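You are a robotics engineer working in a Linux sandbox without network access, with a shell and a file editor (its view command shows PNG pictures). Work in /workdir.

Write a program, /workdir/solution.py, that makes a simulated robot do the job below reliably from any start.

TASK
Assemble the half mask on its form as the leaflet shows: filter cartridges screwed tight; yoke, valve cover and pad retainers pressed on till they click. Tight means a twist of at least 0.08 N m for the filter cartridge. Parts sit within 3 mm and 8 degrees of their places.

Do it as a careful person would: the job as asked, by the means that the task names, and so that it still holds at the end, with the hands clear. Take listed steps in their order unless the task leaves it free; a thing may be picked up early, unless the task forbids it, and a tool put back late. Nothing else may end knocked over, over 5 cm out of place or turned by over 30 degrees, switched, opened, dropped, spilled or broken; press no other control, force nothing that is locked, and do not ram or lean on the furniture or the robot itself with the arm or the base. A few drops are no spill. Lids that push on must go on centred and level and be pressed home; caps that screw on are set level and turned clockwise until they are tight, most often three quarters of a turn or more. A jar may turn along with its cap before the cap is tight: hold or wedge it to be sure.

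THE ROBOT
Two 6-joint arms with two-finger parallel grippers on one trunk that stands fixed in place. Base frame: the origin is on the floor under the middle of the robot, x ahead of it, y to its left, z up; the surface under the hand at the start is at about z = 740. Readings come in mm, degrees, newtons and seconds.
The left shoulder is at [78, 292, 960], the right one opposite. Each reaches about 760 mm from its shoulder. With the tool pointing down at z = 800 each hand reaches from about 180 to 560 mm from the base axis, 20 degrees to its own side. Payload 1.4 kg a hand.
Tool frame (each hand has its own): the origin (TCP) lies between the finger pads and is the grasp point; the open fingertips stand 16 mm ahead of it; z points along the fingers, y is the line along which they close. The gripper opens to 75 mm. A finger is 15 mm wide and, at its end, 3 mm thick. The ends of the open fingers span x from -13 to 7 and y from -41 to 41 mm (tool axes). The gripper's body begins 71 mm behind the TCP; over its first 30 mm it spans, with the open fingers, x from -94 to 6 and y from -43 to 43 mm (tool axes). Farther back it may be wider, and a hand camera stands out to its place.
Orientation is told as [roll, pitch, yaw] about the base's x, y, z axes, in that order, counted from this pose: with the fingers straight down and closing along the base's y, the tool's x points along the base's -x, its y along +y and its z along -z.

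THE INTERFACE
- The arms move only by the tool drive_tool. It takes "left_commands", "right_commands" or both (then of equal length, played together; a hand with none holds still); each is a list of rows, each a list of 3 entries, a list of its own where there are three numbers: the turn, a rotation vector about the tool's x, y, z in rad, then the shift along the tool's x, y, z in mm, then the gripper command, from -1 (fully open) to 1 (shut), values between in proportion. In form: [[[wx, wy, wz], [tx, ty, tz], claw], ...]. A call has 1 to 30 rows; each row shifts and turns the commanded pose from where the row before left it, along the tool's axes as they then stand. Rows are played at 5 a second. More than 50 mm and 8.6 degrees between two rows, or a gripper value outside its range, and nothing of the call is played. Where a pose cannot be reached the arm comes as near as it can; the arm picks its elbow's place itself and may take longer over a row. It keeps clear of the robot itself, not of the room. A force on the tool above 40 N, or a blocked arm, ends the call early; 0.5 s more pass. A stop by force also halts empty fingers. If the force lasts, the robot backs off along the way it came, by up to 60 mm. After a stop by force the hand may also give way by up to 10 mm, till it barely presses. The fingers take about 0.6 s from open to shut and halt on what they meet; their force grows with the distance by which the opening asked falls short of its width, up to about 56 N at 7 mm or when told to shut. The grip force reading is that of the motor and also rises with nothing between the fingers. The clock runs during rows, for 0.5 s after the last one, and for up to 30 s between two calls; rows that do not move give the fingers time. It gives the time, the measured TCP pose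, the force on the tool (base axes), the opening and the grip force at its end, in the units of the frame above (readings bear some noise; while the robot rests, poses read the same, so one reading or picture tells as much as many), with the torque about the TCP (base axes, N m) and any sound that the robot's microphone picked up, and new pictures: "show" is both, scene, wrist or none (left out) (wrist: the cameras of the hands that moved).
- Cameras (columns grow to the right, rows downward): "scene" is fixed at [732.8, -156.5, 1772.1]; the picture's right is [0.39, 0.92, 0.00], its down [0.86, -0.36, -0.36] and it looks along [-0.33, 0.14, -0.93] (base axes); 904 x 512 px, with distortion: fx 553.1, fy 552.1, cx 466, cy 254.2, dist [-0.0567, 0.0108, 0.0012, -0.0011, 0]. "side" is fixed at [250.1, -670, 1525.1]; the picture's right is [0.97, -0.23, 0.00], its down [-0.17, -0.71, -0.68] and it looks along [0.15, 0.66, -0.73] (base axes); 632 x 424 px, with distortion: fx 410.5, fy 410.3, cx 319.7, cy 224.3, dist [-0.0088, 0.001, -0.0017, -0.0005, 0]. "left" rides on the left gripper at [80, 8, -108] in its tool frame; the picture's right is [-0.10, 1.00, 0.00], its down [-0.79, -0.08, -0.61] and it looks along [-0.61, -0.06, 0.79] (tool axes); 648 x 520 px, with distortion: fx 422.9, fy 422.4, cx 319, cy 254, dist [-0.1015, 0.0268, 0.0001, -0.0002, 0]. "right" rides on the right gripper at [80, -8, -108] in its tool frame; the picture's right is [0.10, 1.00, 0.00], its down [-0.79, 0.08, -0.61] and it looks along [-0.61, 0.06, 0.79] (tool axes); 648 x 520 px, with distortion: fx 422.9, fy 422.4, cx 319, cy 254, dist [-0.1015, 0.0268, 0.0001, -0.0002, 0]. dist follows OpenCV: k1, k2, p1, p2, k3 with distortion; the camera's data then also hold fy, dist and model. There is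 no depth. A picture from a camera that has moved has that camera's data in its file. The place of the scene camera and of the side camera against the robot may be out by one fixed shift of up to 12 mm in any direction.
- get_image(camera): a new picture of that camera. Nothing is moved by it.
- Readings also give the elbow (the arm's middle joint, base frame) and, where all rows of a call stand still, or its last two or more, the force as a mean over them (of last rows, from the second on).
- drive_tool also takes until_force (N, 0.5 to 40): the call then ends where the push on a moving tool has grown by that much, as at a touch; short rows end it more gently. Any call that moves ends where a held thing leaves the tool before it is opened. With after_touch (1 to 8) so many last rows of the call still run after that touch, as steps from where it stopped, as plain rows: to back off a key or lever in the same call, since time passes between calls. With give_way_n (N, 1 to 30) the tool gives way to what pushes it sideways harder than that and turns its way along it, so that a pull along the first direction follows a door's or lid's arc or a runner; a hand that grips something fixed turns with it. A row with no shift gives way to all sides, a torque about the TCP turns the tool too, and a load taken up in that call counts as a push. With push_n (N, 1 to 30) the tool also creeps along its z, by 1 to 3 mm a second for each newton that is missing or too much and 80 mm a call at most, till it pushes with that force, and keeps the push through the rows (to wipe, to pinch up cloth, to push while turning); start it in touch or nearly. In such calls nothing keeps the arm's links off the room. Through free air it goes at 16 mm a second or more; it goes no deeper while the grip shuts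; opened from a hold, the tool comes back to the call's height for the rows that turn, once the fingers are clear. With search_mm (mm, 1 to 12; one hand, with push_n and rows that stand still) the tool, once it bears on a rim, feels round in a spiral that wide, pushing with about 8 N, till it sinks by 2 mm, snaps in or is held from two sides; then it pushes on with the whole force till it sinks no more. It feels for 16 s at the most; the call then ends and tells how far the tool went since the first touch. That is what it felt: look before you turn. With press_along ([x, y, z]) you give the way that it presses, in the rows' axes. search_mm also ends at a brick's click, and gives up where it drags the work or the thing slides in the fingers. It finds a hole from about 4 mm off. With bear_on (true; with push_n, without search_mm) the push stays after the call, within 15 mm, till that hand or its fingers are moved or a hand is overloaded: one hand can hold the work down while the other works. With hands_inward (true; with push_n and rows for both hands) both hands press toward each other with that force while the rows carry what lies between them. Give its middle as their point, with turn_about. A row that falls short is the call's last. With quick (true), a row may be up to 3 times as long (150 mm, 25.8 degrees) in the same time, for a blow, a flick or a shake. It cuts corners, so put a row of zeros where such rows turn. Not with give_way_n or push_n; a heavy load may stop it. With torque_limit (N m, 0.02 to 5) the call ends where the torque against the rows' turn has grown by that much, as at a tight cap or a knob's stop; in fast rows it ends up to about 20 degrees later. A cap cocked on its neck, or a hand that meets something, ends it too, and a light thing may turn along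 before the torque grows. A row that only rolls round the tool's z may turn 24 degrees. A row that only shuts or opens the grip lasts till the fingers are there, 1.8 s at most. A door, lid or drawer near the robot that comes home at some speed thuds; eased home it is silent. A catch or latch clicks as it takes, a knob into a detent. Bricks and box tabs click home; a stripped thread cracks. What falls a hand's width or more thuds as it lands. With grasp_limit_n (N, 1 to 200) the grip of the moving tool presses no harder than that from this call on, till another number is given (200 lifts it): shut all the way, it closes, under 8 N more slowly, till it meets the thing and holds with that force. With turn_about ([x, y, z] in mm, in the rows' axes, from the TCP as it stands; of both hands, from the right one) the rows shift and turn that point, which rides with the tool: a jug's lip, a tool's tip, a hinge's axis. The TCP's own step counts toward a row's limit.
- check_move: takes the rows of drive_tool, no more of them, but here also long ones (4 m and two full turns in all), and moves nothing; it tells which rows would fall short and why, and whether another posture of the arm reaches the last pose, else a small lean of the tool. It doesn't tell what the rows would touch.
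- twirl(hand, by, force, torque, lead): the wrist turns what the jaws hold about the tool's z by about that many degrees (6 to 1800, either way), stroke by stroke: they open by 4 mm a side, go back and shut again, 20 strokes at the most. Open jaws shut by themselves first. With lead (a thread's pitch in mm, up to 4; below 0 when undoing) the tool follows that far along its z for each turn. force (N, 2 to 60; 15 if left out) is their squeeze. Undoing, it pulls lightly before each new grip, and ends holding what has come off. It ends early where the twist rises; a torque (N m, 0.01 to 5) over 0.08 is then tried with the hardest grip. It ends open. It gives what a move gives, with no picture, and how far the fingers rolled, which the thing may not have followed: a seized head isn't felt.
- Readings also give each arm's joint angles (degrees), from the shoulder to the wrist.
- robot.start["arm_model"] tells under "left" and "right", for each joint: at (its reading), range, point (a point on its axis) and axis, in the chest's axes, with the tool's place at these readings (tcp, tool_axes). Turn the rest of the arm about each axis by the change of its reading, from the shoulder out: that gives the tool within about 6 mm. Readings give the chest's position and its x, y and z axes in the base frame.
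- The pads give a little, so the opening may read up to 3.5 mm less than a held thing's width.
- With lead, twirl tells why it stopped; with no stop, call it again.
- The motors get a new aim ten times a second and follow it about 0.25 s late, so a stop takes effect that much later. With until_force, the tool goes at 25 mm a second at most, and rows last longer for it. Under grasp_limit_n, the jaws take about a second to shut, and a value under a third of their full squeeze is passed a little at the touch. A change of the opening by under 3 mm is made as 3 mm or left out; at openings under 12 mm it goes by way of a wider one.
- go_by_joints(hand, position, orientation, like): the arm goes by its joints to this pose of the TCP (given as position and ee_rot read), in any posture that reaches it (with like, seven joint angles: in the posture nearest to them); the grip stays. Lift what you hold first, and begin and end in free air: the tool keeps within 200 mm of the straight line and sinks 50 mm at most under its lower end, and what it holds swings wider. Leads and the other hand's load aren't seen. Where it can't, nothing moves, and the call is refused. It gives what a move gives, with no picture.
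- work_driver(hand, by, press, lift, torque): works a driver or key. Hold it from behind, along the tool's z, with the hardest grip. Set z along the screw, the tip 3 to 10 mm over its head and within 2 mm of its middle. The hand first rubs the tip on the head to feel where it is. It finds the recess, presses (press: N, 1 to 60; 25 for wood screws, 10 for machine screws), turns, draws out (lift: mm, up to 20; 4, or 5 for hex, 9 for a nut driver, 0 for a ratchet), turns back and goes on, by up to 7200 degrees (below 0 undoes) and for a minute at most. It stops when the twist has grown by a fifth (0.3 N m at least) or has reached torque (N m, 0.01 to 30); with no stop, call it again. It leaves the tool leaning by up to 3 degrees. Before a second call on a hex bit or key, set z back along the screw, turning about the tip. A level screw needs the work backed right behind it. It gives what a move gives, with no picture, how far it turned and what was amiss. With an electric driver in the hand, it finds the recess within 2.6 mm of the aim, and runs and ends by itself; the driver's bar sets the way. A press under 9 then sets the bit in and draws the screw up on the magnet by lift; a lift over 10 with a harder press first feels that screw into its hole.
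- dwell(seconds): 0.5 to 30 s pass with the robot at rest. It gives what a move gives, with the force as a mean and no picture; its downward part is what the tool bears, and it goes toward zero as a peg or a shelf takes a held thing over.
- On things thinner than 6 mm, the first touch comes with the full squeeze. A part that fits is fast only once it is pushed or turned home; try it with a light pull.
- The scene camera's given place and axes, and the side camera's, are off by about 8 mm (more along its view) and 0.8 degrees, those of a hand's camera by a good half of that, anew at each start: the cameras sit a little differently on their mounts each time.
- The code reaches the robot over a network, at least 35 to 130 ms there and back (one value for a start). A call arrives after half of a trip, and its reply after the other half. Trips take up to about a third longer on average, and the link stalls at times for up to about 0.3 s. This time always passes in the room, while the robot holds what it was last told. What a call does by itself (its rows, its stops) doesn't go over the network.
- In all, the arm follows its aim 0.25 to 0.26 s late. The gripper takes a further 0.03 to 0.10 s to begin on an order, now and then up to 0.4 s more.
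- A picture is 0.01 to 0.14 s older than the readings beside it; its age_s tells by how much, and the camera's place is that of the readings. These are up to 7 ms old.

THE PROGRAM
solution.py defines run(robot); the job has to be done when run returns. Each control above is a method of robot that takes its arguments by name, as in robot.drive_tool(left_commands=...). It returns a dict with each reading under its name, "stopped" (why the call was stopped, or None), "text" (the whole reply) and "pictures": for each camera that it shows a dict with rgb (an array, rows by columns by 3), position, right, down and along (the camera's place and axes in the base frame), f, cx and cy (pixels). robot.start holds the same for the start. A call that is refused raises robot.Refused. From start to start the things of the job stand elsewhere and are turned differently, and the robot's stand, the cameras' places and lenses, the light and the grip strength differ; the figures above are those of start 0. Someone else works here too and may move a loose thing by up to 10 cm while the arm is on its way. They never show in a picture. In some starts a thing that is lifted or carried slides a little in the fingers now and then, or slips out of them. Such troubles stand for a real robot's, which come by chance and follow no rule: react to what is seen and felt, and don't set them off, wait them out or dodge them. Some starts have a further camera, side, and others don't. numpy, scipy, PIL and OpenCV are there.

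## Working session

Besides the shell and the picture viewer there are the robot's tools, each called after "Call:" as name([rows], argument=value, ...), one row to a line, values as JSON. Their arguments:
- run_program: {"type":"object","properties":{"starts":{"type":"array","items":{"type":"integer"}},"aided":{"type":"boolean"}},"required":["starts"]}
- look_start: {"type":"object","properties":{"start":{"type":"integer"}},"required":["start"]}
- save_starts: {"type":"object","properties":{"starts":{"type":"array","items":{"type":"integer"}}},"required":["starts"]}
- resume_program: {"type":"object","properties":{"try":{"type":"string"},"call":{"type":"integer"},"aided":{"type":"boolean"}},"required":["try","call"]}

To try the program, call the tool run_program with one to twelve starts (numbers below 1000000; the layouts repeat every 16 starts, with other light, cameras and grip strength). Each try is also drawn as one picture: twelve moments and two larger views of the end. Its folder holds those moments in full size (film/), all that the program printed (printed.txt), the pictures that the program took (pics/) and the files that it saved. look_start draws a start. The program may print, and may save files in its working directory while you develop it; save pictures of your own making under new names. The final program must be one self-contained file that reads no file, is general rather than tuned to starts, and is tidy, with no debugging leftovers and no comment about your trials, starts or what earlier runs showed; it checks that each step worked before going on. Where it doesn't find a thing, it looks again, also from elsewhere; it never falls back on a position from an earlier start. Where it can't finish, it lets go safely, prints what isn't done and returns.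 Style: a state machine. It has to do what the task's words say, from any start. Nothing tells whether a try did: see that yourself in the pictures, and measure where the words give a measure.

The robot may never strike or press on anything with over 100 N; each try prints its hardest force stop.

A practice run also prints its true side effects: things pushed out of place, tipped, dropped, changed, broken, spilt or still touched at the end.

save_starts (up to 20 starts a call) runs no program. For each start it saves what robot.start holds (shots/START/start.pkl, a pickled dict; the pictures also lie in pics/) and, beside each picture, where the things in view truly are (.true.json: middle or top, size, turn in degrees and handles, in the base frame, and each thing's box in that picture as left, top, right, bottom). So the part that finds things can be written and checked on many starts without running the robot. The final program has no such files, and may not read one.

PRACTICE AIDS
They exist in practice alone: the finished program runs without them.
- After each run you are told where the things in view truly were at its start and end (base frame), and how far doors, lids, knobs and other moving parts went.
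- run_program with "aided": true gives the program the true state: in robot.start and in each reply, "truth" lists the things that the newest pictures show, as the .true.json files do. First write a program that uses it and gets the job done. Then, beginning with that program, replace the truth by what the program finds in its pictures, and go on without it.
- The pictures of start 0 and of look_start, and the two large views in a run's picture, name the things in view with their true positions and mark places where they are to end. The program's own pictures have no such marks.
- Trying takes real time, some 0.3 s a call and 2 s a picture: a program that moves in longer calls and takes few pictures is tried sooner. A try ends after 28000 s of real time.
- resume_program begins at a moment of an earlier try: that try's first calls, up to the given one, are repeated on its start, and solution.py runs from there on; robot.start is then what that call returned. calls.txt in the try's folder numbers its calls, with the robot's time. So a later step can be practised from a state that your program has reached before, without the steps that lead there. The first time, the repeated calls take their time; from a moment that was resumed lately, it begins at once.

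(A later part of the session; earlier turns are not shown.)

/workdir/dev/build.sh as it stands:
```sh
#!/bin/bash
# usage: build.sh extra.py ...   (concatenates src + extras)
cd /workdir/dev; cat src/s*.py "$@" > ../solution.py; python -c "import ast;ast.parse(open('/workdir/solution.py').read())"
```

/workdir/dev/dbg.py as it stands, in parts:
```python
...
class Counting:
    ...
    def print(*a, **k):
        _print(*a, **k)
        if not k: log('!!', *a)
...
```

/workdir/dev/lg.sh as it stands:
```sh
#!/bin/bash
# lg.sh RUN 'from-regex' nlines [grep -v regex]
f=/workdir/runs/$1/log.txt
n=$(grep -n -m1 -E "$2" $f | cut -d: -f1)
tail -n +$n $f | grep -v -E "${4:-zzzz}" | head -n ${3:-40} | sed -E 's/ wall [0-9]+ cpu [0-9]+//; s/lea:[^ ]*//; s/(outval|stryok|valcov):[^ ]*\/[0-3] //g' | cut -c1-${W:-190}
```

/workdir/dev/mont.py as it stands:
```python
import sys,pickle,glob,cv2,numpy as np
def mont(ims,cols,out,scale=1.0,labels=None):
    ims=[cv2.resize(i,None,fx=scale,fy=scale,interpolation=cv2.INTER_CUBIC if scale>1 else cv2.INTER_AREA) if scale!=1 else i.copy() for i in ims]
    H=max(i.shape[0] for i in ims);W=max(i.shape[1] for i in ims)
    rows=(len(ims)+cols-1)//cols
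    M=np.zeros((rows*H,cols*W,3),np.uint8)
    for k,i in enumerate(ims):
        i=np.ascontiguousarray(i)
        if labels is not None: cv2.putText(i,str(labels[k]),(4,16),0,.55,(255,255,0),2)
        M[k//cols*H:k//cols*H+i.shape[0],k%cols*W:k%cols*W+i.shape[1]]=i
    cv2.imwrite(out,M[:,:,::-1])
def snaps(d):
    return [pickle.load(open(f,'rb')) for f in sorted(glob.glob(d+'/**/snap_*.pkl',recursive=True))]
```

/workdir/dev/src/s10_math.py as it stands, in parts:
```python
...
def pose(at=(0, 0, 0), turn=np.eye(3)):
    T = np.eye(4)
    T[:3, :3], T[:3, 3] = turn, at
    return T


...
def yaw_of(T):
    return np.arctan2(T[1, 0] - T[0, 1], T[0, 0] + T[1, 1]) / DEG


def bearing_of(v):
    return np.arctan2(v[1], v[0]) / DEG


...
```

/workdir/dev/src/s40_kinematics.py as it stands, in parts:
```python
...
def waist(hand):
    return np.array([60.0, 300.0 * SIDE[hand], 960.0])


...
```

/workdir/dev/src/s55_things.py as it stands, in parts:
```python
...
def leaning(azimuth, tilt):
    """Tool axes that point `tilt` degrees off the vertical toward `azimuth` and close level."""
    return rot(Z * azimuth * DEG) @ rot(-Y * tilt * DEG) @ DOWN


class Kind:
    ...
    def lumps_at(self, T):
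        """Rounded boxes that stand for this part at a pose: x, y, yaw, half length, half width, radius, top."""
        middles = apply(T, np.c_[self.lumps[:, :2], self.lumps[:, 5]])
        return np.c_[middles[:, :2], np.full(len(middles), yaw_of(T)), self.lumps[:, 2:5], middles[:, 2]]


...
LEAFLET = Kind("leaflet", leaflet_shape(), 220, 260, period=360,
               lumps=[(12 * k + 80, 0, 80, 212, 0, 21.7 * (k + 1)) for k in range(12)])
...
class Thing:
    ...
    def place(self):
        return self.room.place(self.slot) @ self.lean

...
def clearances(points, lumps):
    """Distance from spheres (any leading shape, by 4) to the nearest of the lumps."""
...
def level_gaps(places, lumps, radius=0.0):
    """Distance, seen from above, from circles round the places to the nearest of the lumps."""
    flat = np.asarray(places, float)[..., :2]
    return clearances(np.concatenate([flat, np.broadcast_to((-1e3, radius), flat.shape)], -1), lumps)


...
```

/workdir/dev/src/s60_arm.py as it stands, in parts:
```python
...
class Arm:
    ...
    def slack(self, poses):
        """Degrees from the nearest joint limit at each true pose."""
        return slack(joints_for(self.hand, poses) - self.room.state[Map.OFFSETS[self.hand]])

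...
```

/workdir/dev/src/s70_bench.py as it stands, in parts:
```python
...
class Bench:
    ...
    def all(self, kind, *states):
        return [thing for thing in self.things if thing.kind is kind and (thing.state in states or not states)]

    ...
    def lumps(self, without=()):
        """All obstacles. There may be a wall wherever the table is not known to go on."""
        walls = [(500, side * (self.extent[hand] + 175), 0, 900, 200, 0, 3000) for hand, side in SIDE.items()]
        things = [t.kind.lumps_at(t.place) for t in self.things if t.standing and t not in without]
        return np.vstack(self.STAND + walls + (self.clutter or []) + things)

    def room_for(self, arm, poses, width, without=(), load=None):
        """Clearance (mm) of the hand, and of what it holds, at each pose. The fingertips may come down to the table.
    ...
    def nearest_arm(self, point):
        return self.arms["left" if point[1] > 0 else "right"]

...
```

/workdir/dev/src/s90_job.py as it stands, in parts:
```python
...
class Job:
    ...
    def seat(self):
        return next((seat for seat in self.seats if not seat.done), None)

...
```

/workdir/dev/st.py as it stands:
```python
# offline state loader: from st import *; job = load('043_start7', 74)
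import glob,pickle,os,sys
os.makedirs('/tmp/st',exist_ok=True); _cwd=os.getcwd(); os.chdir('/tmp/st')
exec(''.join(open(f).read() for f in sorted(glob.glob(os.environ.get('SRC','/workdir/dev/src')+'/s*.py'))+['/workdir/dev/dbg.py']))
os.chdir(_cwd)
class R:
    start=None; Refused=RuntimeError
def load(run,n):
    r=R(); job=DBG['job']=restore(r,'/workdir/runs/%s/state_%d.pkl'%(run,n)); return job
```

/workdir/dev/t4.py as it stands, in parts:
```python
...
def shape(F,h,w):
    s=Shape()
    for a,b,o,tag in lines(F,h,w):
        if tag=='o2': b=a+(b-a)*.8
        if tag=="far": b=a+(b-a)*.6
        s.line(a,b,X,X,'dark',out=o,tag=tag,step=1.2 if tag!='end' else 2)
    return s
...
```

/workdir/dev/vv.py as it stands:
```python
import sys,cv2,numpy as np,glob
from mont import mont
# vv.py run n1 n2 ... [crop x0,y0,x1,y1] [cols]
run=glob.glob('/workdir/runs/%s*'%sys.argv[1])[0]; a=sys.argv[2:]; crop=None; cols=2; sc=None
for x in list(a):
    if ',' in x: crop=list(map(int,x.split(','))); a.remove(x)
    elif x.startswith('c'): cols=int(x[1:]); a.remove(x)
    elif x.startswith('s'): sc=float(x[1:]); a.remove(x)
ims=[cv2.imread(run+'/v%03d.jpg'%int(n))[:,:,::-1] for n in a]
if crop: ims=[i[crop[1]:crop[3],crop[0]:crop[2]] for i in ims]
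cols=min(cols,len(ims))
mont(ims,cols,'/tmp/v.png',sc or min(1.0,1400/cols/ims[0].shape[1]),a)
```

View /workdir/runs/076_start244/film.png

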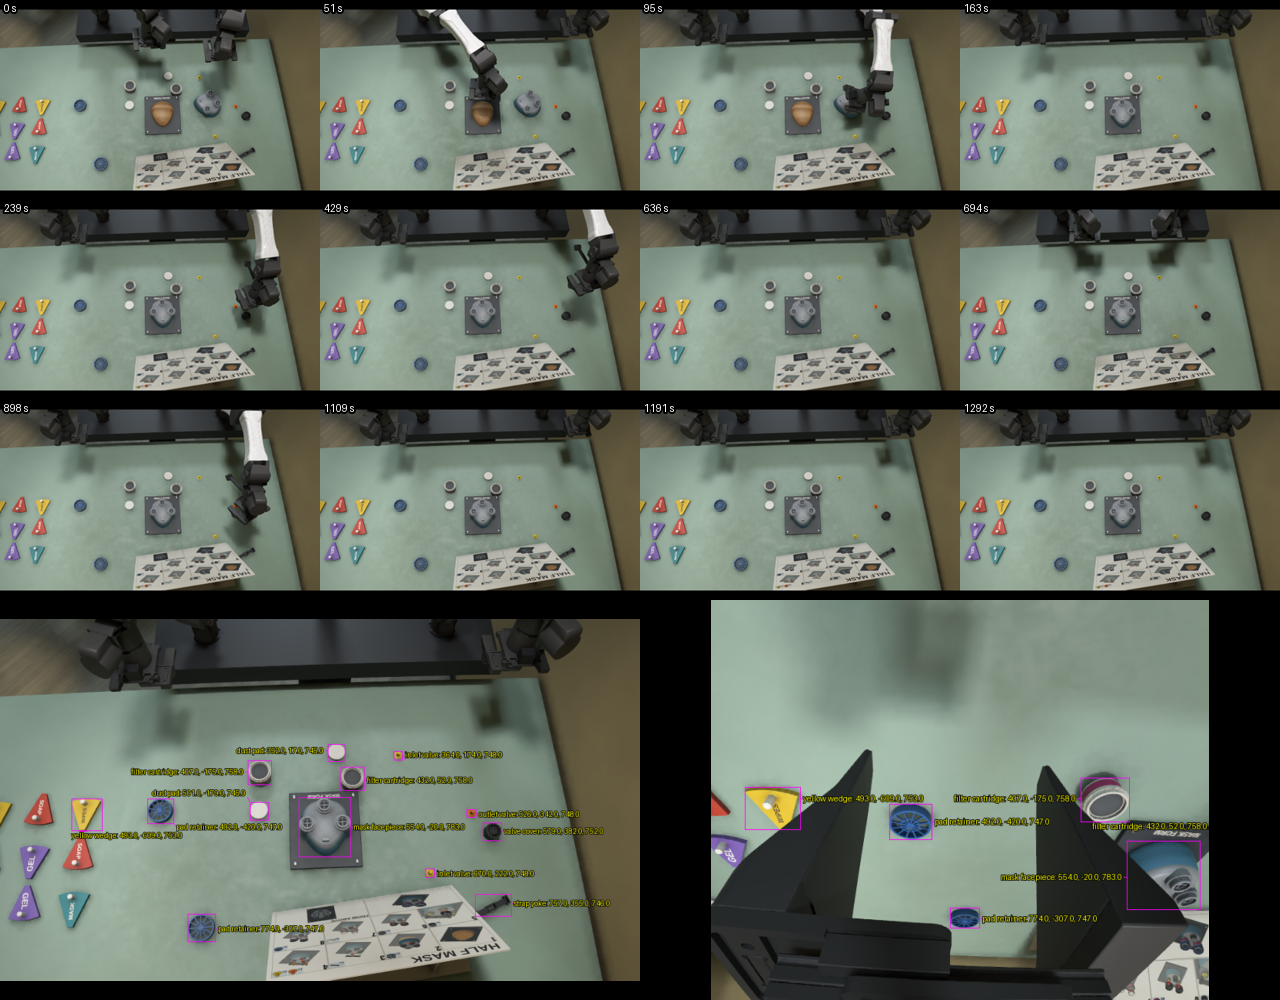

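View /workdir/runs/076_start245/film.png

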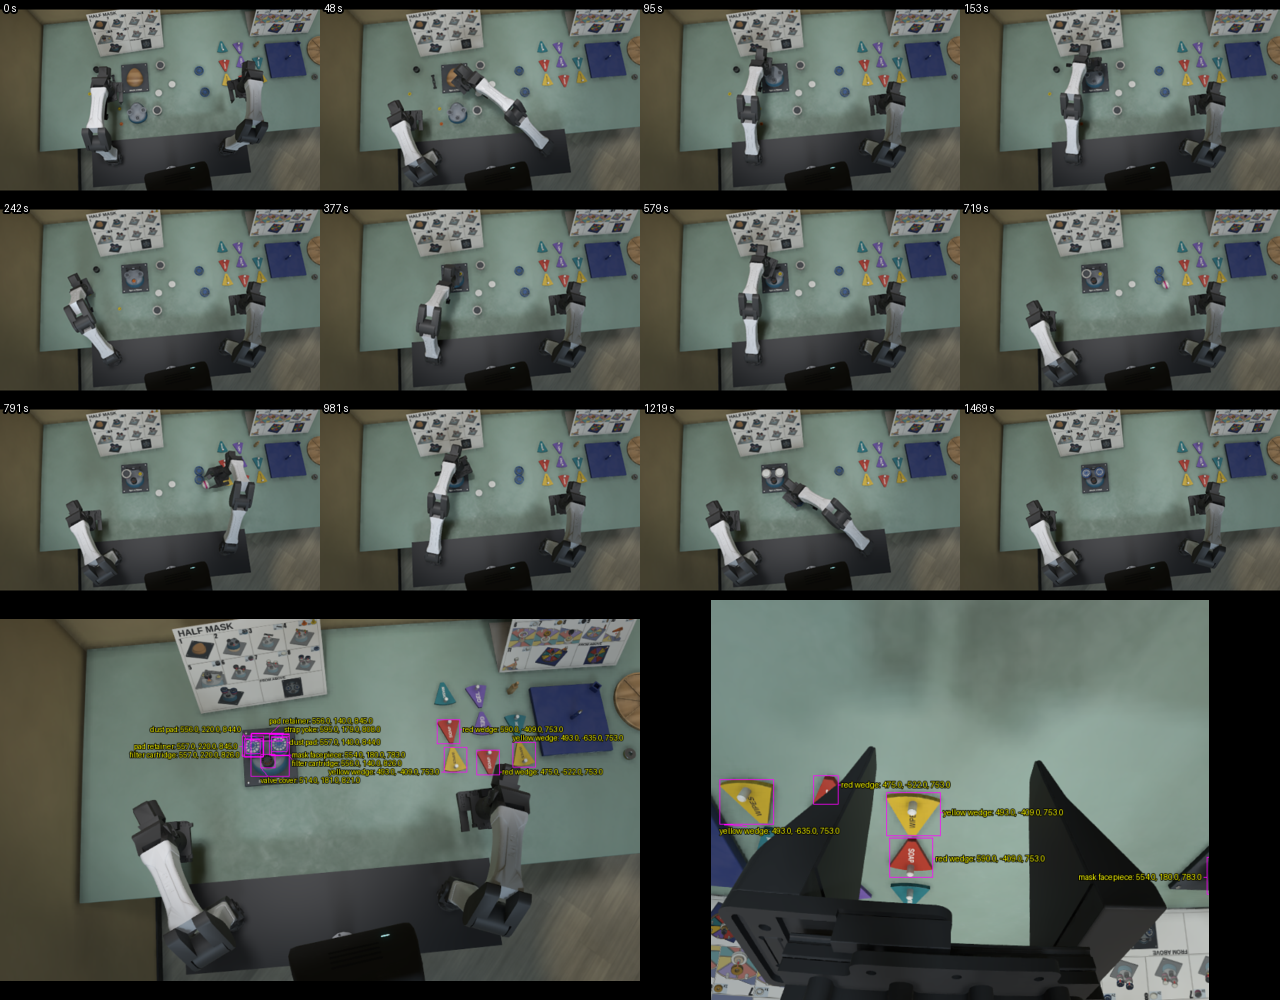

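```bash
cp /workdir/solution.py /workdir/dev/bak/solution_076.py; cd /workdir/runs/076_start244; ls pics | tr '\n' ' '; sed -n 60,130p calls.txt | cut -c1-150
```

```text
000_left.json 000_left.png 000_right.json 000_right.png 000_scene.json 000_scene.png 000_side.json 000_side.png 004_scene.json 004_scene.png 008_left.json 008_left.png 012_left.json 012_left.png 016_left.json 016_left.png 022_right.json 022_right.png 026_right.json 026_right.png 030_right.json 030_right.png 033_scene.json 033_scene.png 037_scene.json 037_scene.png 043_left.json 043_left.png 047_left.json 047_left.png 052_left.json 052_left.png 055_left.json 055_left.png 062_left.json 062_left.png 066_left.json 066_left.png 072_left.json 072_left.png 074_left.json 074_left.png 079_left.json 079_left.png 084_left.json 084_left.png 091_scene.json 091_scene.png 095_scene.json 095_scene.png 096_scene.json 096_scene.png 101_left.json 101_left.png 106_left.json 106_left.png 111_left.json 111_left.png 116_left.json 116_left.png 120_left.json 120_left.png 124_left.json 124_left.png 129_left.json 129_left.png 134_left.json 134_left.png 139_left.json 139_left.png 143_left.json 143_left.png 147_left.json 147_left.png 151_left.json 151_left.png 156_left.json 156_left.png 161_left.json 161_left.png 166_right.json 166_right.png 170_right.json 170_right.png 173_right.json 173_right.png 177_right.json 177_right.png 182_left.json 182_left.png 188_scene.json 188_scene.png 191_scene.json 191_scene.png 192_scene.json 192_scene.png 196_left.json 196_left.png 202_right.json 202_right.png 205_right.json 205_right.png 209_scene.json 209_scene.png 212_scene.json 212_scene.png 213_scene.json 213_scene.png 217_right.json 217_right.png 221_right.json 221_right.png 224_right.json 224_right.png 229_left.json 229_left.png 233_left.json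 233_left.png 238_right.json 238_right.png 242_right.json 242_right.png 245_right.json 245_right.png 249_left.json 249_left.png 254_left.json 254_left.png 258_left.json 258_left.png 262_left.json 262_left.png 267_left.json 267_left.png 271_left.json 271_left.png 277_right.json 277_right.png 280_right.json 280_right.png 283_right.json 283_right.png 287_right.json 287_right.png 292_left.json 292_left.png 297_scene.json 297_scene.png 300_scene.json 300_scene.png 301_scene.json 301_scene.png 305_left.json 305_left.png 310_right.json 310_right.png 313_right.json 313_right.png 317_scene.json 317_scene.png 320_scene.json 320_scene.png 321_scene.json 321_scene.png 325_left.json 325_left.png 329_right.json 329_right.png 333_right.json 333_right.png 60 132.0 s drive_tool
61 132.1 s get_image
62 134.8 s drive_tool
63 141.5 s drive_tool
64 143.0 s drive_tool
65 143.1 s get_image
66 153.6 s drive_tool
67 156.6 s drive_tool
68 163.2 s drive_tool
69 164.0 s drive_tool
70 164.0 s get_image
71 169.4 s drive_tool
72 173.4 s drive_tool
73 173.4 s get_image
74 174.7 s get_image
75 179.4 s drive_tool
76 180.5 s drive_tool
77 185.8 s drive_tool
78 185.9 s get_image
79 201.2 s drive_tool
80 202.4 s drive_tool
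81 204.6 s drive_tool
82 204.6 s get_image
83 219.5 s drive_tool
84 220.7 s drive_tool
85 223.3 s drive_tool
86 223.4 s get_image
87 238.6 s drive_tool
88 239.8 s drive_tool
89 244.2 s drive_tool
90 244.2 s get_image
91 259.2 s drive_tool
92 262.4 s drive_tool
93 262.5 s get_image
94 277.7 s drive_tool
95 282.9 s drive_tool
96 282.9 s get_image
97 297.8 s drive_tool
98 299.0 s drive_tool
99 302.1 s drive_tool
100 302.2 s get_image
101 317.0 s drive_tool
102 318.2 s drive_tool
103 322.2 s drive_tool
104 322.2 s get_image
105 334.7 s drive_tool
106 335.9 s drive_tool
107 340.3 s drive_tool
108 340.3 s get_image
109 371.5 s drive_tool
110 375.9 s drive_tool
111 375.9 s get_image
112 390.1 s drive_tool
113 395.9 s drive_tool
114 396.0 s get_image
115 408.9 s drive_tool
116 410.1 s drive_tool
117 413.7 s drive_tool
118 413.7 s get_image
119 428.6 s drive_tool
120 429.8 s drive_tool
121 434.2 s drive_tool
122 434.2 s get_image
123 446.6 s drive_tool
124 447.8 s drive_tool
125 451.4 s drive_tool
126 451.4 s get_image
127 465.1 s drive_tool
128 469.7 s drive_tool
129 470.9 s drive_tool
130 474.7 s drive_tool
```

```bash
cd /workdir/dev
cat > cfg6.py <<'E'
STOP_AFTER = lambda job: job.seat and (job.seats[7].done or job.seat.troubles > 5)
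E
./build.sh dbg.py cfg6.py
```

```text
(no output)
```

Call:
run_program(starts=[244,245,241,242], aided=true)

```text
start 244: the program ran to its end; ended at 1483 s after 309 calls; force stops 0; side effects: none; picture: runs/077_start244/film.png
truly, at the start (base frame, mm): mask facepiece middle [514.0, 200.0, 773.0], turned 164.0 degrees; inlet valve middle [670.0, 222.0, 748.0], turned -19.0 degrees; inlet valve middle [364.0, 174.0, 748.0], turned -176.0 degrees; outlet valve middle [526.0, 342.0, 748.0], turned 57.0 degrees; dust pad middle [352.0, 17.0, 745.0], turned -83.0 degrees; dust pad middle [501.0, -179.0, 745.0], turned 177.0 degrees; valve cover middle [579.0, 382.0, 752.0], turned 178.0 degrees; strap yoke middle [757.0, 355.0, 746.0], turned -67.0 degrees; filter cartridge middle [432.0, 52.0, 758.0], turned -171.0 degrees; pad retainer middle [492.0, -420.0, 747.0], turned 139.0 degrees; filter cartridge middle [407.0, -175.0, 758.0], turned -44.0 degrees; pad retainer middle [774.0, -307.0, 747.0], turned 93.0 degrees
truly, at the end (base frame, mm): mask facepiece middle [554.0, -20.0, 783.0], turned -90.0 degrees; inlet valve middle [670.0, 222.0, 748.0], turned -19.0 degrees; inlet valve middle [364.0, 174.0, 748.0], turned -176.0 degrees; outlet valve middle [526.0, 342.0, 748.0], turned 57.0 degrees; dust pad middle [352.0, 17.0, 745.0], turned -83.0 degrees; dust pad middle [501.0, -179.0, 745.0], turned 177.0 degrees; valve cover middle [579.0, 382.0, 752.0], turned 178.0 degrees; strap yoke middle [757.0, 355.0, 746.0], turned -67.0 degrees; filter cartridge middle [432.0, 52.0, 758.0], turned -171.0 degrees; pad retainer middle [492.0, -420.0, 747.0], turned 139.0 degrees; filter cartridge middle [407.0, -175.0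, 758.0], turned -44.0 degrees; pad retainer middle [774.0, -307.0, 747.0], turned 93.0 degrees; yellow wedge middle [493.0, -609.0, 753.0], turned 180.0 degrees; red wedge middle [590.0, -609.0, 753.0], turned 0.0 degrees; teal wedge middle [723.0, -609.0, 753.0], turned 180.0 degrees; red wedge middle [475.0, -722.0, 753.0], turned -3.0 degrees
DRAG: the yoke is not where it was
FETCH: the yoke is not where it was
FETCH: the yoke is not where it was

start 245: the program ran to its end; ended at 807 s after 521 calls; force stops 0; side effects: none; picture: runs/077_start245/film.png
truly, at the start (base frame, mm): mask facepiece middle [326.0, 177.0, 773.0], turned -85.0 degrees; inlet valve middle [362.0, 288.0, 748.0], turned 16.0 degrees; inlet valve middle [475.0, 474.0, 748.0], turned -10.0 degrees; outlet valve middle [266.0, 282.0, 748.0], turned 108.0 degrees; dust pad middle [441.0, 37.0, 745.0], turned -65.0 degrees; dust pad middle [491.0, -53.0, 745.0], turned 95.0 degrees; valve cover middle [630.0, 423.0, 752.0], turned -81.0 degrees; strap yoke middle [540.0, 315.0, 746.0], turned 8.0 degrees; filter cartridge middle [618.0, 11.0, 758.0], turned -122.0 degrees; pad retainer middle [422.0, -255.0, 747.0], turned -45.0 degrees; filter cartridge middle [328.0, 55.0, 758.0], turned 41.0 degrees; pad retainer middle [566.0, -236.0, 747.0], turned 31.0 degrees; yellow wedge middle [493.0, -409.0, 753.0], turned 180.0 degrees; red wedge middle [475.0, -522.0, 753.0], turned -3.0 degrees; red wedge middle [590.0, -409.0, 753.0], turned 0.0 degrees; yellow wedge middle [493.0, -635.0, 753.0], turned -177.0 degrees
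truly, at the end (base frame, mm): mask facepiece middle [554.0, 180.0, 783.0], turned -92.0 degrees; inlet valve middle [555.0, 140.0, 820.0], turned -1.0 degrees; inlet valve middle [558.0, 219.0, 820.0], turned -41.0 degrees; outlet valve middle [515.0, 180.0, 820.0], turned 142.0 degrees; dust pad middle [441.0, 37.0, 745.0], turned -65.0 degrees; dust pad middle [491.0, -53.0, 745.0], turned 95.0 degrees; valve cover middle [514.0, 181.0, 821.0], turned -113.0 degrees; strap yoke middle [595.0, 179.0, 808.0], turned -92.0 degrees; filter cartridge middle [555.0, 140.0, 826.0], turned 85.0 degrees; pad retainer middle [422.0, -255.0, 747.0], turned -45.0 degrees; filter cartridge middle [557.0, 220.0, 826.0], turned -91.0 degrees; pad retainer middle [566.0, -236.0, 747.0], turned 31.0 degrees; leaflet middle [832.0, 195.0, 873.0], turned -86.0 degrees; yellow wedge middle [493.0, -409.0, 753.0], turned 180.0 degrees; red wedge middle [475.0, -522.0, 753.0], turned -3.0 degrees; yellow wedge middle [493.0, -635.0, 753.0], turned -177.0 degrees

start 241: the program ran to its end; ended at 1122 s after 641 calls; force stops 0; side effects: none; picture: runs/077_start241/film.png
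truly, at the start (base frame, mm): mask facepiece middle [506.0, 289.0, 773.0], turned -43.0 degrees; inlet valve middle [543.0, 38.0, 748.0], turned -155.0 degrees; inlet valve middle [643.0, -25.0, 748.0], turned -124.0 degrees; outlet valve middle [573.0, 127.0, 748.0], turned -45.0 degrees; dust pad middle [560.0, -311.0, 745.0], turned -152.0 degrees; dust pad middle [270.0, -260.0, 745.0], turned -14.0 degrees; valve cover middle [272.0, 78.0, 752.0], turned -111.0 degrees; strap yoke middle [624.0, 222.0, 746.0], turned -95.0 degrees; filter cartridge middle [457.0, -241.0, 758.0], turned -162.0 degrees; pad retainer middle [462.0, -346.0, 747.0], turned 83.0 degrees; filter cartridge middle [359.0, -166.0, 758.0], turned -68.0 degrees; pad retainer middle [465.0, -464.0, 747.0], turned -10.0 degrees; yellow wedge middle [493.0, -709.0, 753.0], turned 180.0 degrees
truly, at the end (base frame, mm): mask facepiece middle [554.0, -120.0, 783.0], turned -91.0 degrees; inlet valve middle [556.0, -160.0, 820.0], turned -180.0 degrees; inlet valve middle [558.0, -81.0, 820.0], turned -104.0 degrees; outlet valve middle [514.0, -119.0, 820.0], turned -69.0 degrees; dust pad middle [560.0, -311.0, 745.0], turned -152.0 degrees; dust pad middle [270.0, -260.0, 745.0], turned -14.0 degrees; valve cover middle [514.0, -119.0, 821.0], turned -156.0 degrees; strap yoke middle [595.0, -121.0, 808.0], turned -91.0 degrees; filter cartridge middle [557.0, -80.0, 826.0], turned 8.0 degrees; pad retainer middle [462.0, -346.0, 747.0], turned 83.0 degrees; filter cartridge middle [555.0, -160.0, 826.0], turned 92.0 degrees; pad retainer middle [465.0, -464.0, 747.0], turned -10.0 degrees; leaflet middle [810.0, -144.0, 873.0], turned -90.0 degrees
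FETCH: the facepiece slipped out of the fingers
FETCH: the yoke is not where it was

start 242: the program ran to its end; ended at 1037 s after 596 calls; force stops 0; side effects: none; picture: runs/077_start242/film.png
truly, at the start (base frame, mm): mask facepiece middle [633.0, 300.0, 773.0], turned 149.0 degrees; inlet valve middle [327.0, 161.0, 748.0], turned -161.0 degrees; inlet valve middle [446.0, 60.0, 748.0], turned 131.0 degrees; outlet valve middle [335.0, -32.0, 748.0], turned -93.0 degrees; dust pad middle [288.0, -360.0, 745.0], turned -158.0 degrees; dust pad middle [359.0, -157.0, 745.0], turned -48.0 degrees; valve cover middle [373.0, 268.0, 752.0], turned 112.0 degrees; strap yoke middle [429.0, -10.0, 746.0], turned -168.0 degrees; filter cartridge middle [326.0, -487.0, 758.0], turned -140.0 degrees; pad retainer middle [625.0, -466.0, 747.0], turned -179.0 degrees; filter cartridge middle [360.0, -580.0, 758.0], turned -178.0 degrees; pad retainer middle [575.0, -328.0, 747.0], turned 55.0 degrees
truly, at the end (base frame, mm): mask facepiece middle [554.0, -120.0, 783.0], turned -91.0 degrees; inlet valve middle [555.0, -160.0, 820.0], turned 147.0 degrees; inlet valve middle [557.0, -81.0, 820.0], turned 112.0 degrees; outlet valve middle [514.0, -119.0, 820.0], turned -122.0 degrees; dust pad middle [288.0, -360.0, 745.0], turned -158.0 degrees; dust pad middle [359.0, -157.0, 745.0], turned -48.0 degrees; valve cover middle [514.0, -119.0, 821.0], turned 19.0 degrees; strap yoke middle [595.0, -121.0, 808.0], turned -91.0 degrees; filter cartridge middle [555.0, -160.0, 826.0], turned 83.0 degrees; pad retainer middle [625.0, -466.0, 747.0], turned -179.0 degrees; filter cartridge middle [557.0, -80.0, 826.0], turned 65.0 degrees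; pad retainer middle [575.0, -328.0, 747.0], turned 55.0 degrees; leaflet middle [797.0, -77.0, 873.0], turned -91.0 degrees
```

```bash
cd /workdir/dev; grep -h "things" ../runs/077_start244/log.txt | cut -c1-330 | head -4; W=140 ./lg.sh 077_start244 'CHOOSE yoke' 90 'settle|jump|things' | sed 's/| masfac.*//'
```

```text
  things form fix 551,-28 | leafle fix 721,58 | facepi loo 502,193 | yoke loo 747,366 | outlet loo 516,335 | inlet  loo 663,218 | inlet  loo 356,163 | valve  loo 570,376 | cartri loo 406,-188 | dust p loo 501,-190 | retain loo 495,-435 | cartri loo 427,42 | dust p loo 348,4 | retain loo 779,-314 | facepi mis 0,0 clutter 12
  things form fix 547,-26 | leafle fix 718,57 | facepi loo 502,197 | yoke loo 751,364 | outlet loo 520,338 | inlet  loo 667,217 | inlet  loo 356,171 | valve  loo 574,378 | cartri loo 397,-181 | dust p loo 491,-185 | retain loo 482,-432 | cartri loo 424,44 | dust p loo 343,11 | retain loo 768,-316 | facepi mis 0,0 clutter 12
  things form fix 547,-27 | leafle fix 719,55 | facepi fix 547,-26 | yoke mis 752,361 | outlet loo 521,336 | inlet  loo 667,215 | inlet  loo 357,170 | valve  loo 575,376 | cartri loo 397,-182 | dust p loo 491,-186 | retain loo 481,-433 | cartri loo 424,43 | dust p loo 344,10 | retain loo 768,-318 | facepi mis 0,0 clutter 12
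  things form fix 547,-27 | leafle fix 719,55 | facepi fix 547,-26 | yoke mis 630,-78 | outlet loo 521,336 | inlet  loo 667,215 | inlet  loo 357,170 | valve  loo 575,376 | cartri loo 397,-182 | dust p loo 491,-186 | retain loo 481,-433 | cartri loo 424,43 | dust p loo 344,10 | retain loo 768,-318 | facepi mis 0,0 clutter 12
== c64 t136 CHOOSE yoke left 
== c64 t136 DRAG yoke left 
      grip [75] moved [-0.2 -0.7  0.3]
    v016 see yoke FAIL s 0.52 n 171 sur 0.9 at [752.8 362.  739.4] 113.3 drift [0. 0. 0.]
!! DRAG: the yoke is not where it was
== c68 t146 RECOVER yoke left 
== c70 t162 SURVEY yoke left 
== c76 t178 CHOOSE yoke left 
== c76 t178 HUNT yoke left 
    v017 anyhow [758. 341. 744.] -> 0.83 [757. 346. 742.] lean 1 
    v018 anyhow [758. 341. 744.] -> 0.81 [756. 347. 743.] lean 1 
    v019 anyhow [760. 347. 744.] -> 0.82 [755. 348. 744.] lean 1 
    v020 anyhow [579. -20. 810.] -> 0.82 [592. -15. 828.] lean 29 
    v021 see yoke FAIL s 0.50 n 253 sur 4.6 at [588.8 -15.6 822.4] 87.7 drift [0. 0. 0.]
    v022 anyhow [758. 341. 744.] -> 0.85 [755. 348. 743.] lean 1 
      grip [75] moved [0.3 0.5 0.9]
    v023 anyhow [758. 341. 744.] -> 0.85 [760. 347. 739.] lean 2 
    v024 anyhow [737. 386. 744.] -> 0.56 [746. 383. 749.] lean 20 
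    v025 anyhow [742. 377. 744.] -> 0.70 [766. 359. 736.] lean 21 
    v025 anyhow [ 507. -100.  754.] -> 0.52 [ 481. -107.  739.] lean 28 
    v025 anyhow [579. -25. 810.] -> 0.60 [590.   1. 815.] lean 30 
    v026 see yoke OK s 0.56 n 140 sur 4.6 at [630.3   9.8 813.5] 69.1 drift [ 0. -0.  0.]
    v027 anyhow [745. 368. 744.] -> 0.88 [752. 349. 745.] lean 1 
    v028 anyhow [749. 356. 744.] -> 0.83 [765. 347. 736.] lean 3 
    v028 anyhow [575. 376. 768.] -> 0.50 [576. 388. 753.] lean 33 
    v029 anyhow [751. 351. 744.] -> 0.82 [763. 346. 741.] lean 1 
    v030 anyhow [743. 383. 744.] -> 0.88 [756. 348. 743.] lean 1 
    v031 anyhow [518.  45. 754.] -> 0.72 [520.  46. 753.] lean 47 
    v032 see yoke FAIL s 0.50 n 245 sur 5.3 at [520.3  41.2 748.7] 5.5 drift [0. 0. 0.]
    v033 anyhow [743. 386. 744.] -> 0.81 [757. 377. 731.] lean 22 
    v033 anyhow [588. -67. 796.] -> 0.82 [633. -79. 818.] lean 33 
    v034 see yoke OK s 0.82 n 106 sur 0.9 at [630.7 -78.5 811.4] 141.6 drift [ 0.  0. -0.]
== c142 t537 CHOOSE yoke left 
  plan yoke [630.74 -78.46] -25.7 left tilt 76 w 11.5 stray 36 spot None
== c143 t547 FETCH yoke left 
    v035 see yoke FAIL s 0.25 n 44 sur 2.7 at [630.7 -78.5 811.4] 126.6 drift [0. 0. 0.]
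!! FETCH: the yoke is not where it was
== c147 t557 RECOVER yoke left 
      grip [46.] moved [ 0.8  0.8 -0.2]
== c149 t568 SURVEY yoke left 
== c155 t585 CHOOSE yoke left 
== c155 t585 HUNT yoke left 
    v036 anyhow [771. 316. 744.] -> 0.83 [758. 347. 741.] lean 1 
    v037 anyhow [477. -13. 794.] -> 0.49 [478.  -6. 801.] lean 19 
    v037 anyhow [555. -93. 754.] -> 0.52 [555. -78. 763.] lean 8 
    v037 anyhow [585. -69. 796.] -> 0.51 [584. -79. 796.] lean 45 
    v037 anyhow [747. 391. 744.] -> 0.80 [752. 383. 734.] lean 19 
    v038 anyhow [772. 316. 744.] -> 0.80 [765. 346. 738.] lean 2 
    v039 anyhow [580. -20. 810.] -> 0.60 [579. -14. 802.] lean 20 
    v040 see yoke FAIL s 0.38 n 145 sur 2.0 at [578.4 -12.5 796. ] 79.4 drift [0. 0. 0.]
      grip [75] moved [-0.2  0.4 -1.1]
    v041 anyhow [749. 379. 744.] -> 0.87 [757. 349. 742.] lean 2 
    v042 anyhow [477. -13. 794.] -> 0.67 [472. -16. 795.] lean 35 
    v043 see yoke FAIL s 0.44 n 320 sur 4.1 at [472.3 -19.1 790. ] 65.0 drift [0. 0. 0.]
    v044 anyhow [771. 328. 744.] -> 0.86 [757. 348. 744.] lean 1 
    v045 anyhow [752. 377. 744.] -> 0.83 [765. 352. 738.] lean 2 
    v046 anyhow [751. 371. 744.] -> 0.82 [749. 348. 746.] lean 6 
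    v047 anyhow [771. 319. 744.] -> 0.84 [768. 346. 734.] lean 2 
    v047 anyhow [749. 374. 744.] -> 0.83 [756. 347. 743.] lean 1 
    v048 anyhow [779. 315. 744.] -> 0.82 [766. 348. 740.] lean 1 
    v049 anyhow [771. 325. 744.] -> 0.88 [756. 349. 743.] lean 1 
    v050 anyhow [ 262. -144.  744.] -> 0.53 [ 260. -141.  735.] lean 16 
    v050 anyhow [518.  45. 754.] -> 0.64 [536.  10. 744.] lean 3 
    v050 anyhow [578. -35. 810.] -> 0.76 [589. -23. 823.] lean 30 
    v051 see yoke OK s 0.79 n 96 sur 2.1 at [603.4 -25.7 820. ] 71.7 drift [ 0.  0. -0.]
== c219 t951 CHOOSE yoke left 
  plan yoke [603.36 -25.73] -21.1 right tilt 63 w 14.7 stray 34 spot None
== c219 t951 FETCH yoke right 
      grip [37.7] moved [0.8 0.3 4. ]
    v052 see yoke FAIL s 0.48 n 215 sur 2.2 at [603.4 -25.7 820. ] 101.7 drift [0. 0. 0.]
!! FETCH: the yoke is not where it was
== c222 t965 RECOVER yoke right 
      grip [49.] moved [ 1.2 -0.6  3. ]
== c223 t978 SURVEY yoke right 
== c228 t994 CHOOSE yoke right 
== c228 t994 HUNT yoke right 
    v053 anyhow [ 259. -114.  744.] -> 0.44 [ 220. -112.  742.] lean 14 
    v053 anyhow [ 259. -193.  744.] -> 0.50 [ 258. -199.  749.] lean 16 
    v053 anyhow [450. -79. 754.] -> 0.82 [448. -74. 753.] lean 9 
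    v054 see yoke FAIL s 0.55 n 309 sur 2.5 at [448.5 -74.9 746.7] 66.1 drift [0. 0. 0.]
    v055 anyhow [481.  19. 754.] -> 0.64 [474.  31. 768.] lean 42 
    v056 see yoke FAIL s 0.48 n 192 sur 2.6 at [473.9  26.9 763.3] -128.1 drift [0. 0. 0.]
    v057 anyhow [771. 310. 744.] -> 0.81 [757. 347. 742.] lean 1 
    v058 anyhow [772. 310. 744.] -> 0.81 [766. 347. 739.] lean 2 
    v059 anyhow [262. -71. 744.] -> 0.51 [265. -86. 735.] lean 25 
    v059 anyhow [ 262. -153.  744.] -> 0.53 [ 261. -163.  751.] lean 22 
    v059 anyhow [474. -53. 754.] -> 0.69 [469. -47. 756.] lean 38 
      grip [75] moved [-0.7  0.2 -0.2]
    v060 see yoke FAIL s 0.51 n 240 sur 3.2 at [465.8 -48.6 751.4] 47.6 drift [0. 0. 0.]
    v061 anyhow [625. -50. 754.] -> 0.59 [618. -59. 764.] lean 44 
```

```bash
cd /workdir/dev; python - <<'E'
import cv2,glob
f=sorted(glob.glob('/workdir/runs/077_start244/pics/*_scene.png'))
print(f[:5])
im=cv2.imread(f[3]); print(im.shape)
h,w=im.shape[:2]
cv2.imwrite('/tmp/v.png',cv2.resize(im[int(h*.5):,int(w*.4):],None,fx=2.5,fy=2.5,interpolation=cv2.INTER_CUBIC))
E
```

```text
['/workdir/runs/077_start244/pics/000_scene.png', '/workdir/runs/077_start244/pics/004_scene.png', '/workdir/runs/077_start244/pics/033_scene.png', '/workdir/runs/077_start244/pics/037_scene.png', '/workdir/runs/077_start244/pics/095_scene.png']
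(512, 904, 3)
```

```bash
cd /workdir/dev; cat > z2.py <<'E'
from st import *
job=load('077_start244',76); b=job.bench
L=b.all(LEAFLET)[0]; print(L.place[:3,3],yaw_of(L.place)); print(np.array(b.clutter)[:,:2], b.extent)
m=np.array([757,346,742.]); print(level_gaps(m,LEAFLET.lumps_at(L.place)), clearances(np.r_[m,0],b.lumps()), clearances(np.r_[m,0],np.array(b.clutter)))
E
python z2.py; python vv.py 077_start244 16 17 c2 s0.5; python - <<'E'
import cv2,numpy as np
a=cv2.imread('/tmp/v.png'); im=cv2.imread('/workdir/runs/077_start244/pics/037_scene.png'); c=cv2.resize(im[330:512,500:904],None,fx=3,fy=3,interpolation=cv2.INTER_CUBIC)
c=cv2.copyMakeBorder(c,0,0,0,a.shape[1]-c.shape[1],0); cv2.imwrite('/tmp/v.png',np.vstack([a,c]))
E
```

```text
[719.75  55.71 739.45] 6.666666666666666
[[ 465. -625.]
 [ 465. -610.]
 [ 480. -625.]
 [ 480. -610.]
 [ 495. -625.]
 [ 495. -610.]
 [ 510. -625.]
 [ 510. -610.]
 [ 525. -625.]
 [ 540. -625.]
 [ 585. -610.]
 [ 615. -595.]] {'left': np.float64(584.0), 'right': np.float64(760.0)}
72.00464 72.00464 939.6538
```

View /tmp/v.png

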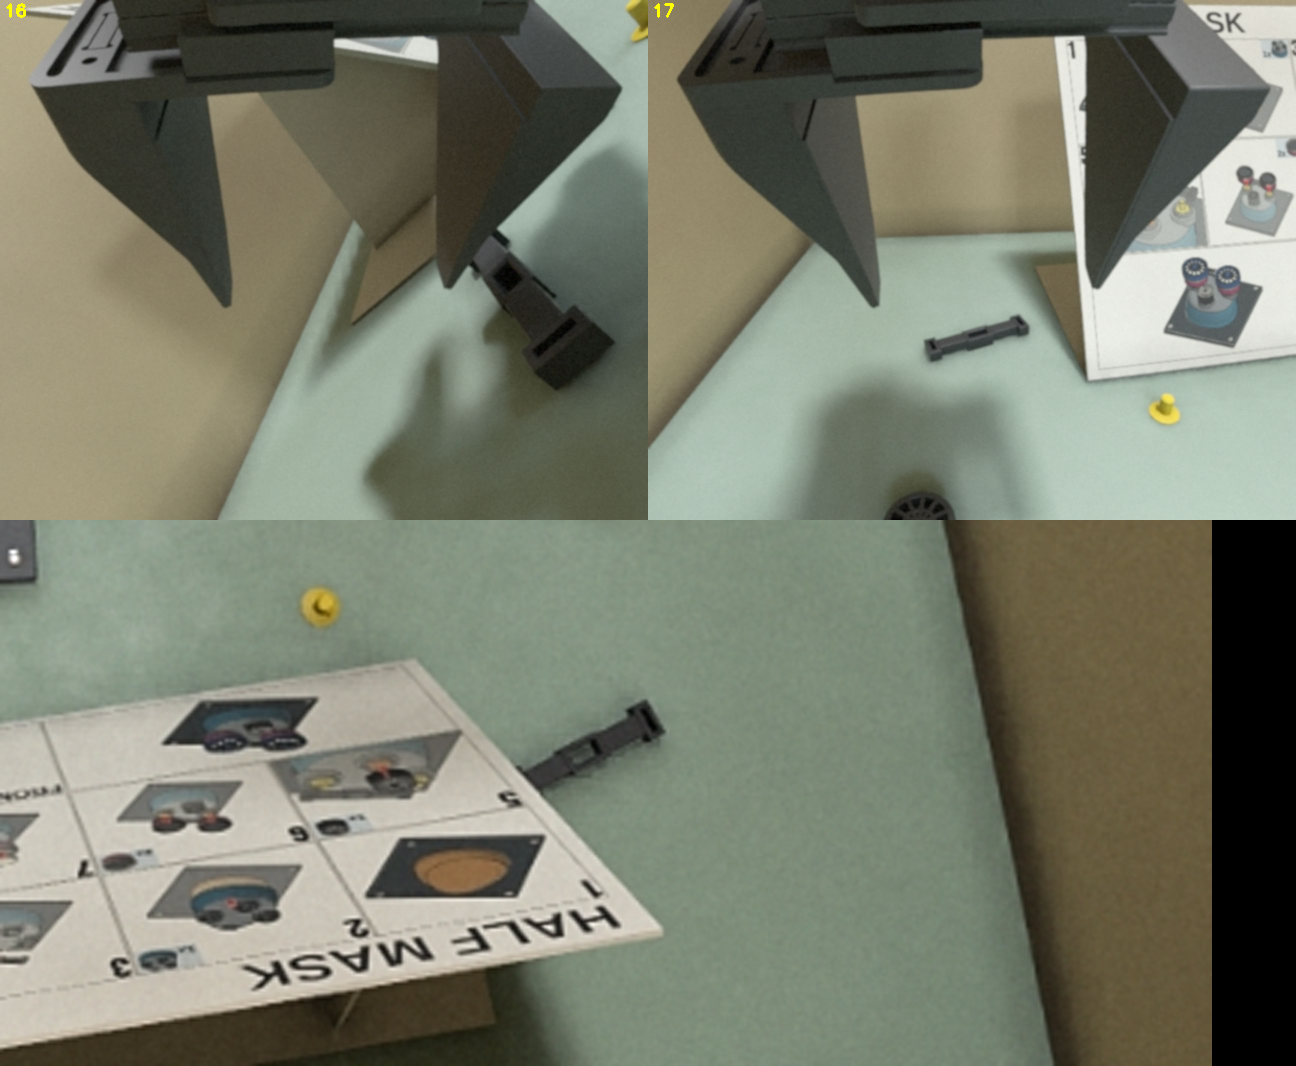

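```bash
cd /workdir/dev; cat > z2.py <<'E'
from st import *
job=load('077_start244',76); b=job.bench; arm=b.arms['left']
for point in ([757,346,742.],[775,-310,745.],[790,100,745],[780,500,745],[730,-560,745]):
  point=np.array(point,float); arm=b.nearest_arm(point); bearing=bearing_of(point-waist(arm.hand)); print(point)
  for far in (1,1.2,1.5,1.9,2.4):
    options=[(leaning(bearing-30*k,tilt),200*far) for k in (1,.5,0) for tilt in (5,15,25,-10,-25,38)]
    poses=np.array([pose(point-R@(arm.eye[:3,3]+f*np.array([-0.45,0,0.89])),R) for R,f in options])
    print(far,''.join('R' if s<=6 else 'O' if r<=25 else 'L' if z<=b.room.table+95 else '.' for s,r,z in zip(arm.slack(poses),b.room_for(arm,poses,75),poses[:,2,3])))
E
python z2.py
```

```text
[757. 346. 742.]
1 RRRRRRRRRRRRRRRRRR
1.2 RRRRRRRRRRRLRRRRRL
1.5 RRRRR.RRRRR.RRRRR.
1.9 RRRRR.RR.RR.RR.RR.
2.4 RR.RRORR.RR.RR.RR.
[ 775. -310.  745.]
1 RRRRRRRRRRRRRRRRRR
1.2 RRRRRRRRRRRRRRRRRL
1.5 RRRRR.RRRRR.RRRRR.
1.9 RRRRR.RRRRR.RR.RR.
2.4 RRRRR.RR.RR.RR.RR.
[790. 100. 745.]
1 RRRRRRRRRRRRRRRRRR
1.2 RRRRRRRRRRRRRRRRRR
1.5 RRRRRRRRRRRRRRRRR.
1.9 RRRRR.RRRRR.RRRRR.
2.4 RRRRR.RRRRR.RR.RR.
[780. 500. 745.]
1 RRRRRRRRRRRRRRRRRR
1.2 RRRRRRRRRRRRRRRRRR
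1.5 RRRRRRRRRRRORRRRR.
1.9 RRRRRORRRRRORRRRR.
2.4 RRRRRORRORRORR.RR.
[ 730. -560.  745.]
1 RRRRRRRRRRRRRRRRRR
1.2 RRRRRRRRRRRRRRRRRL
1.5 RRRRRRRRRRR.RRRRR.
1.9 RRRRR.RRRRR.RR.RR.
2.4 RRRRR.RR.RR.RR.RR.
```

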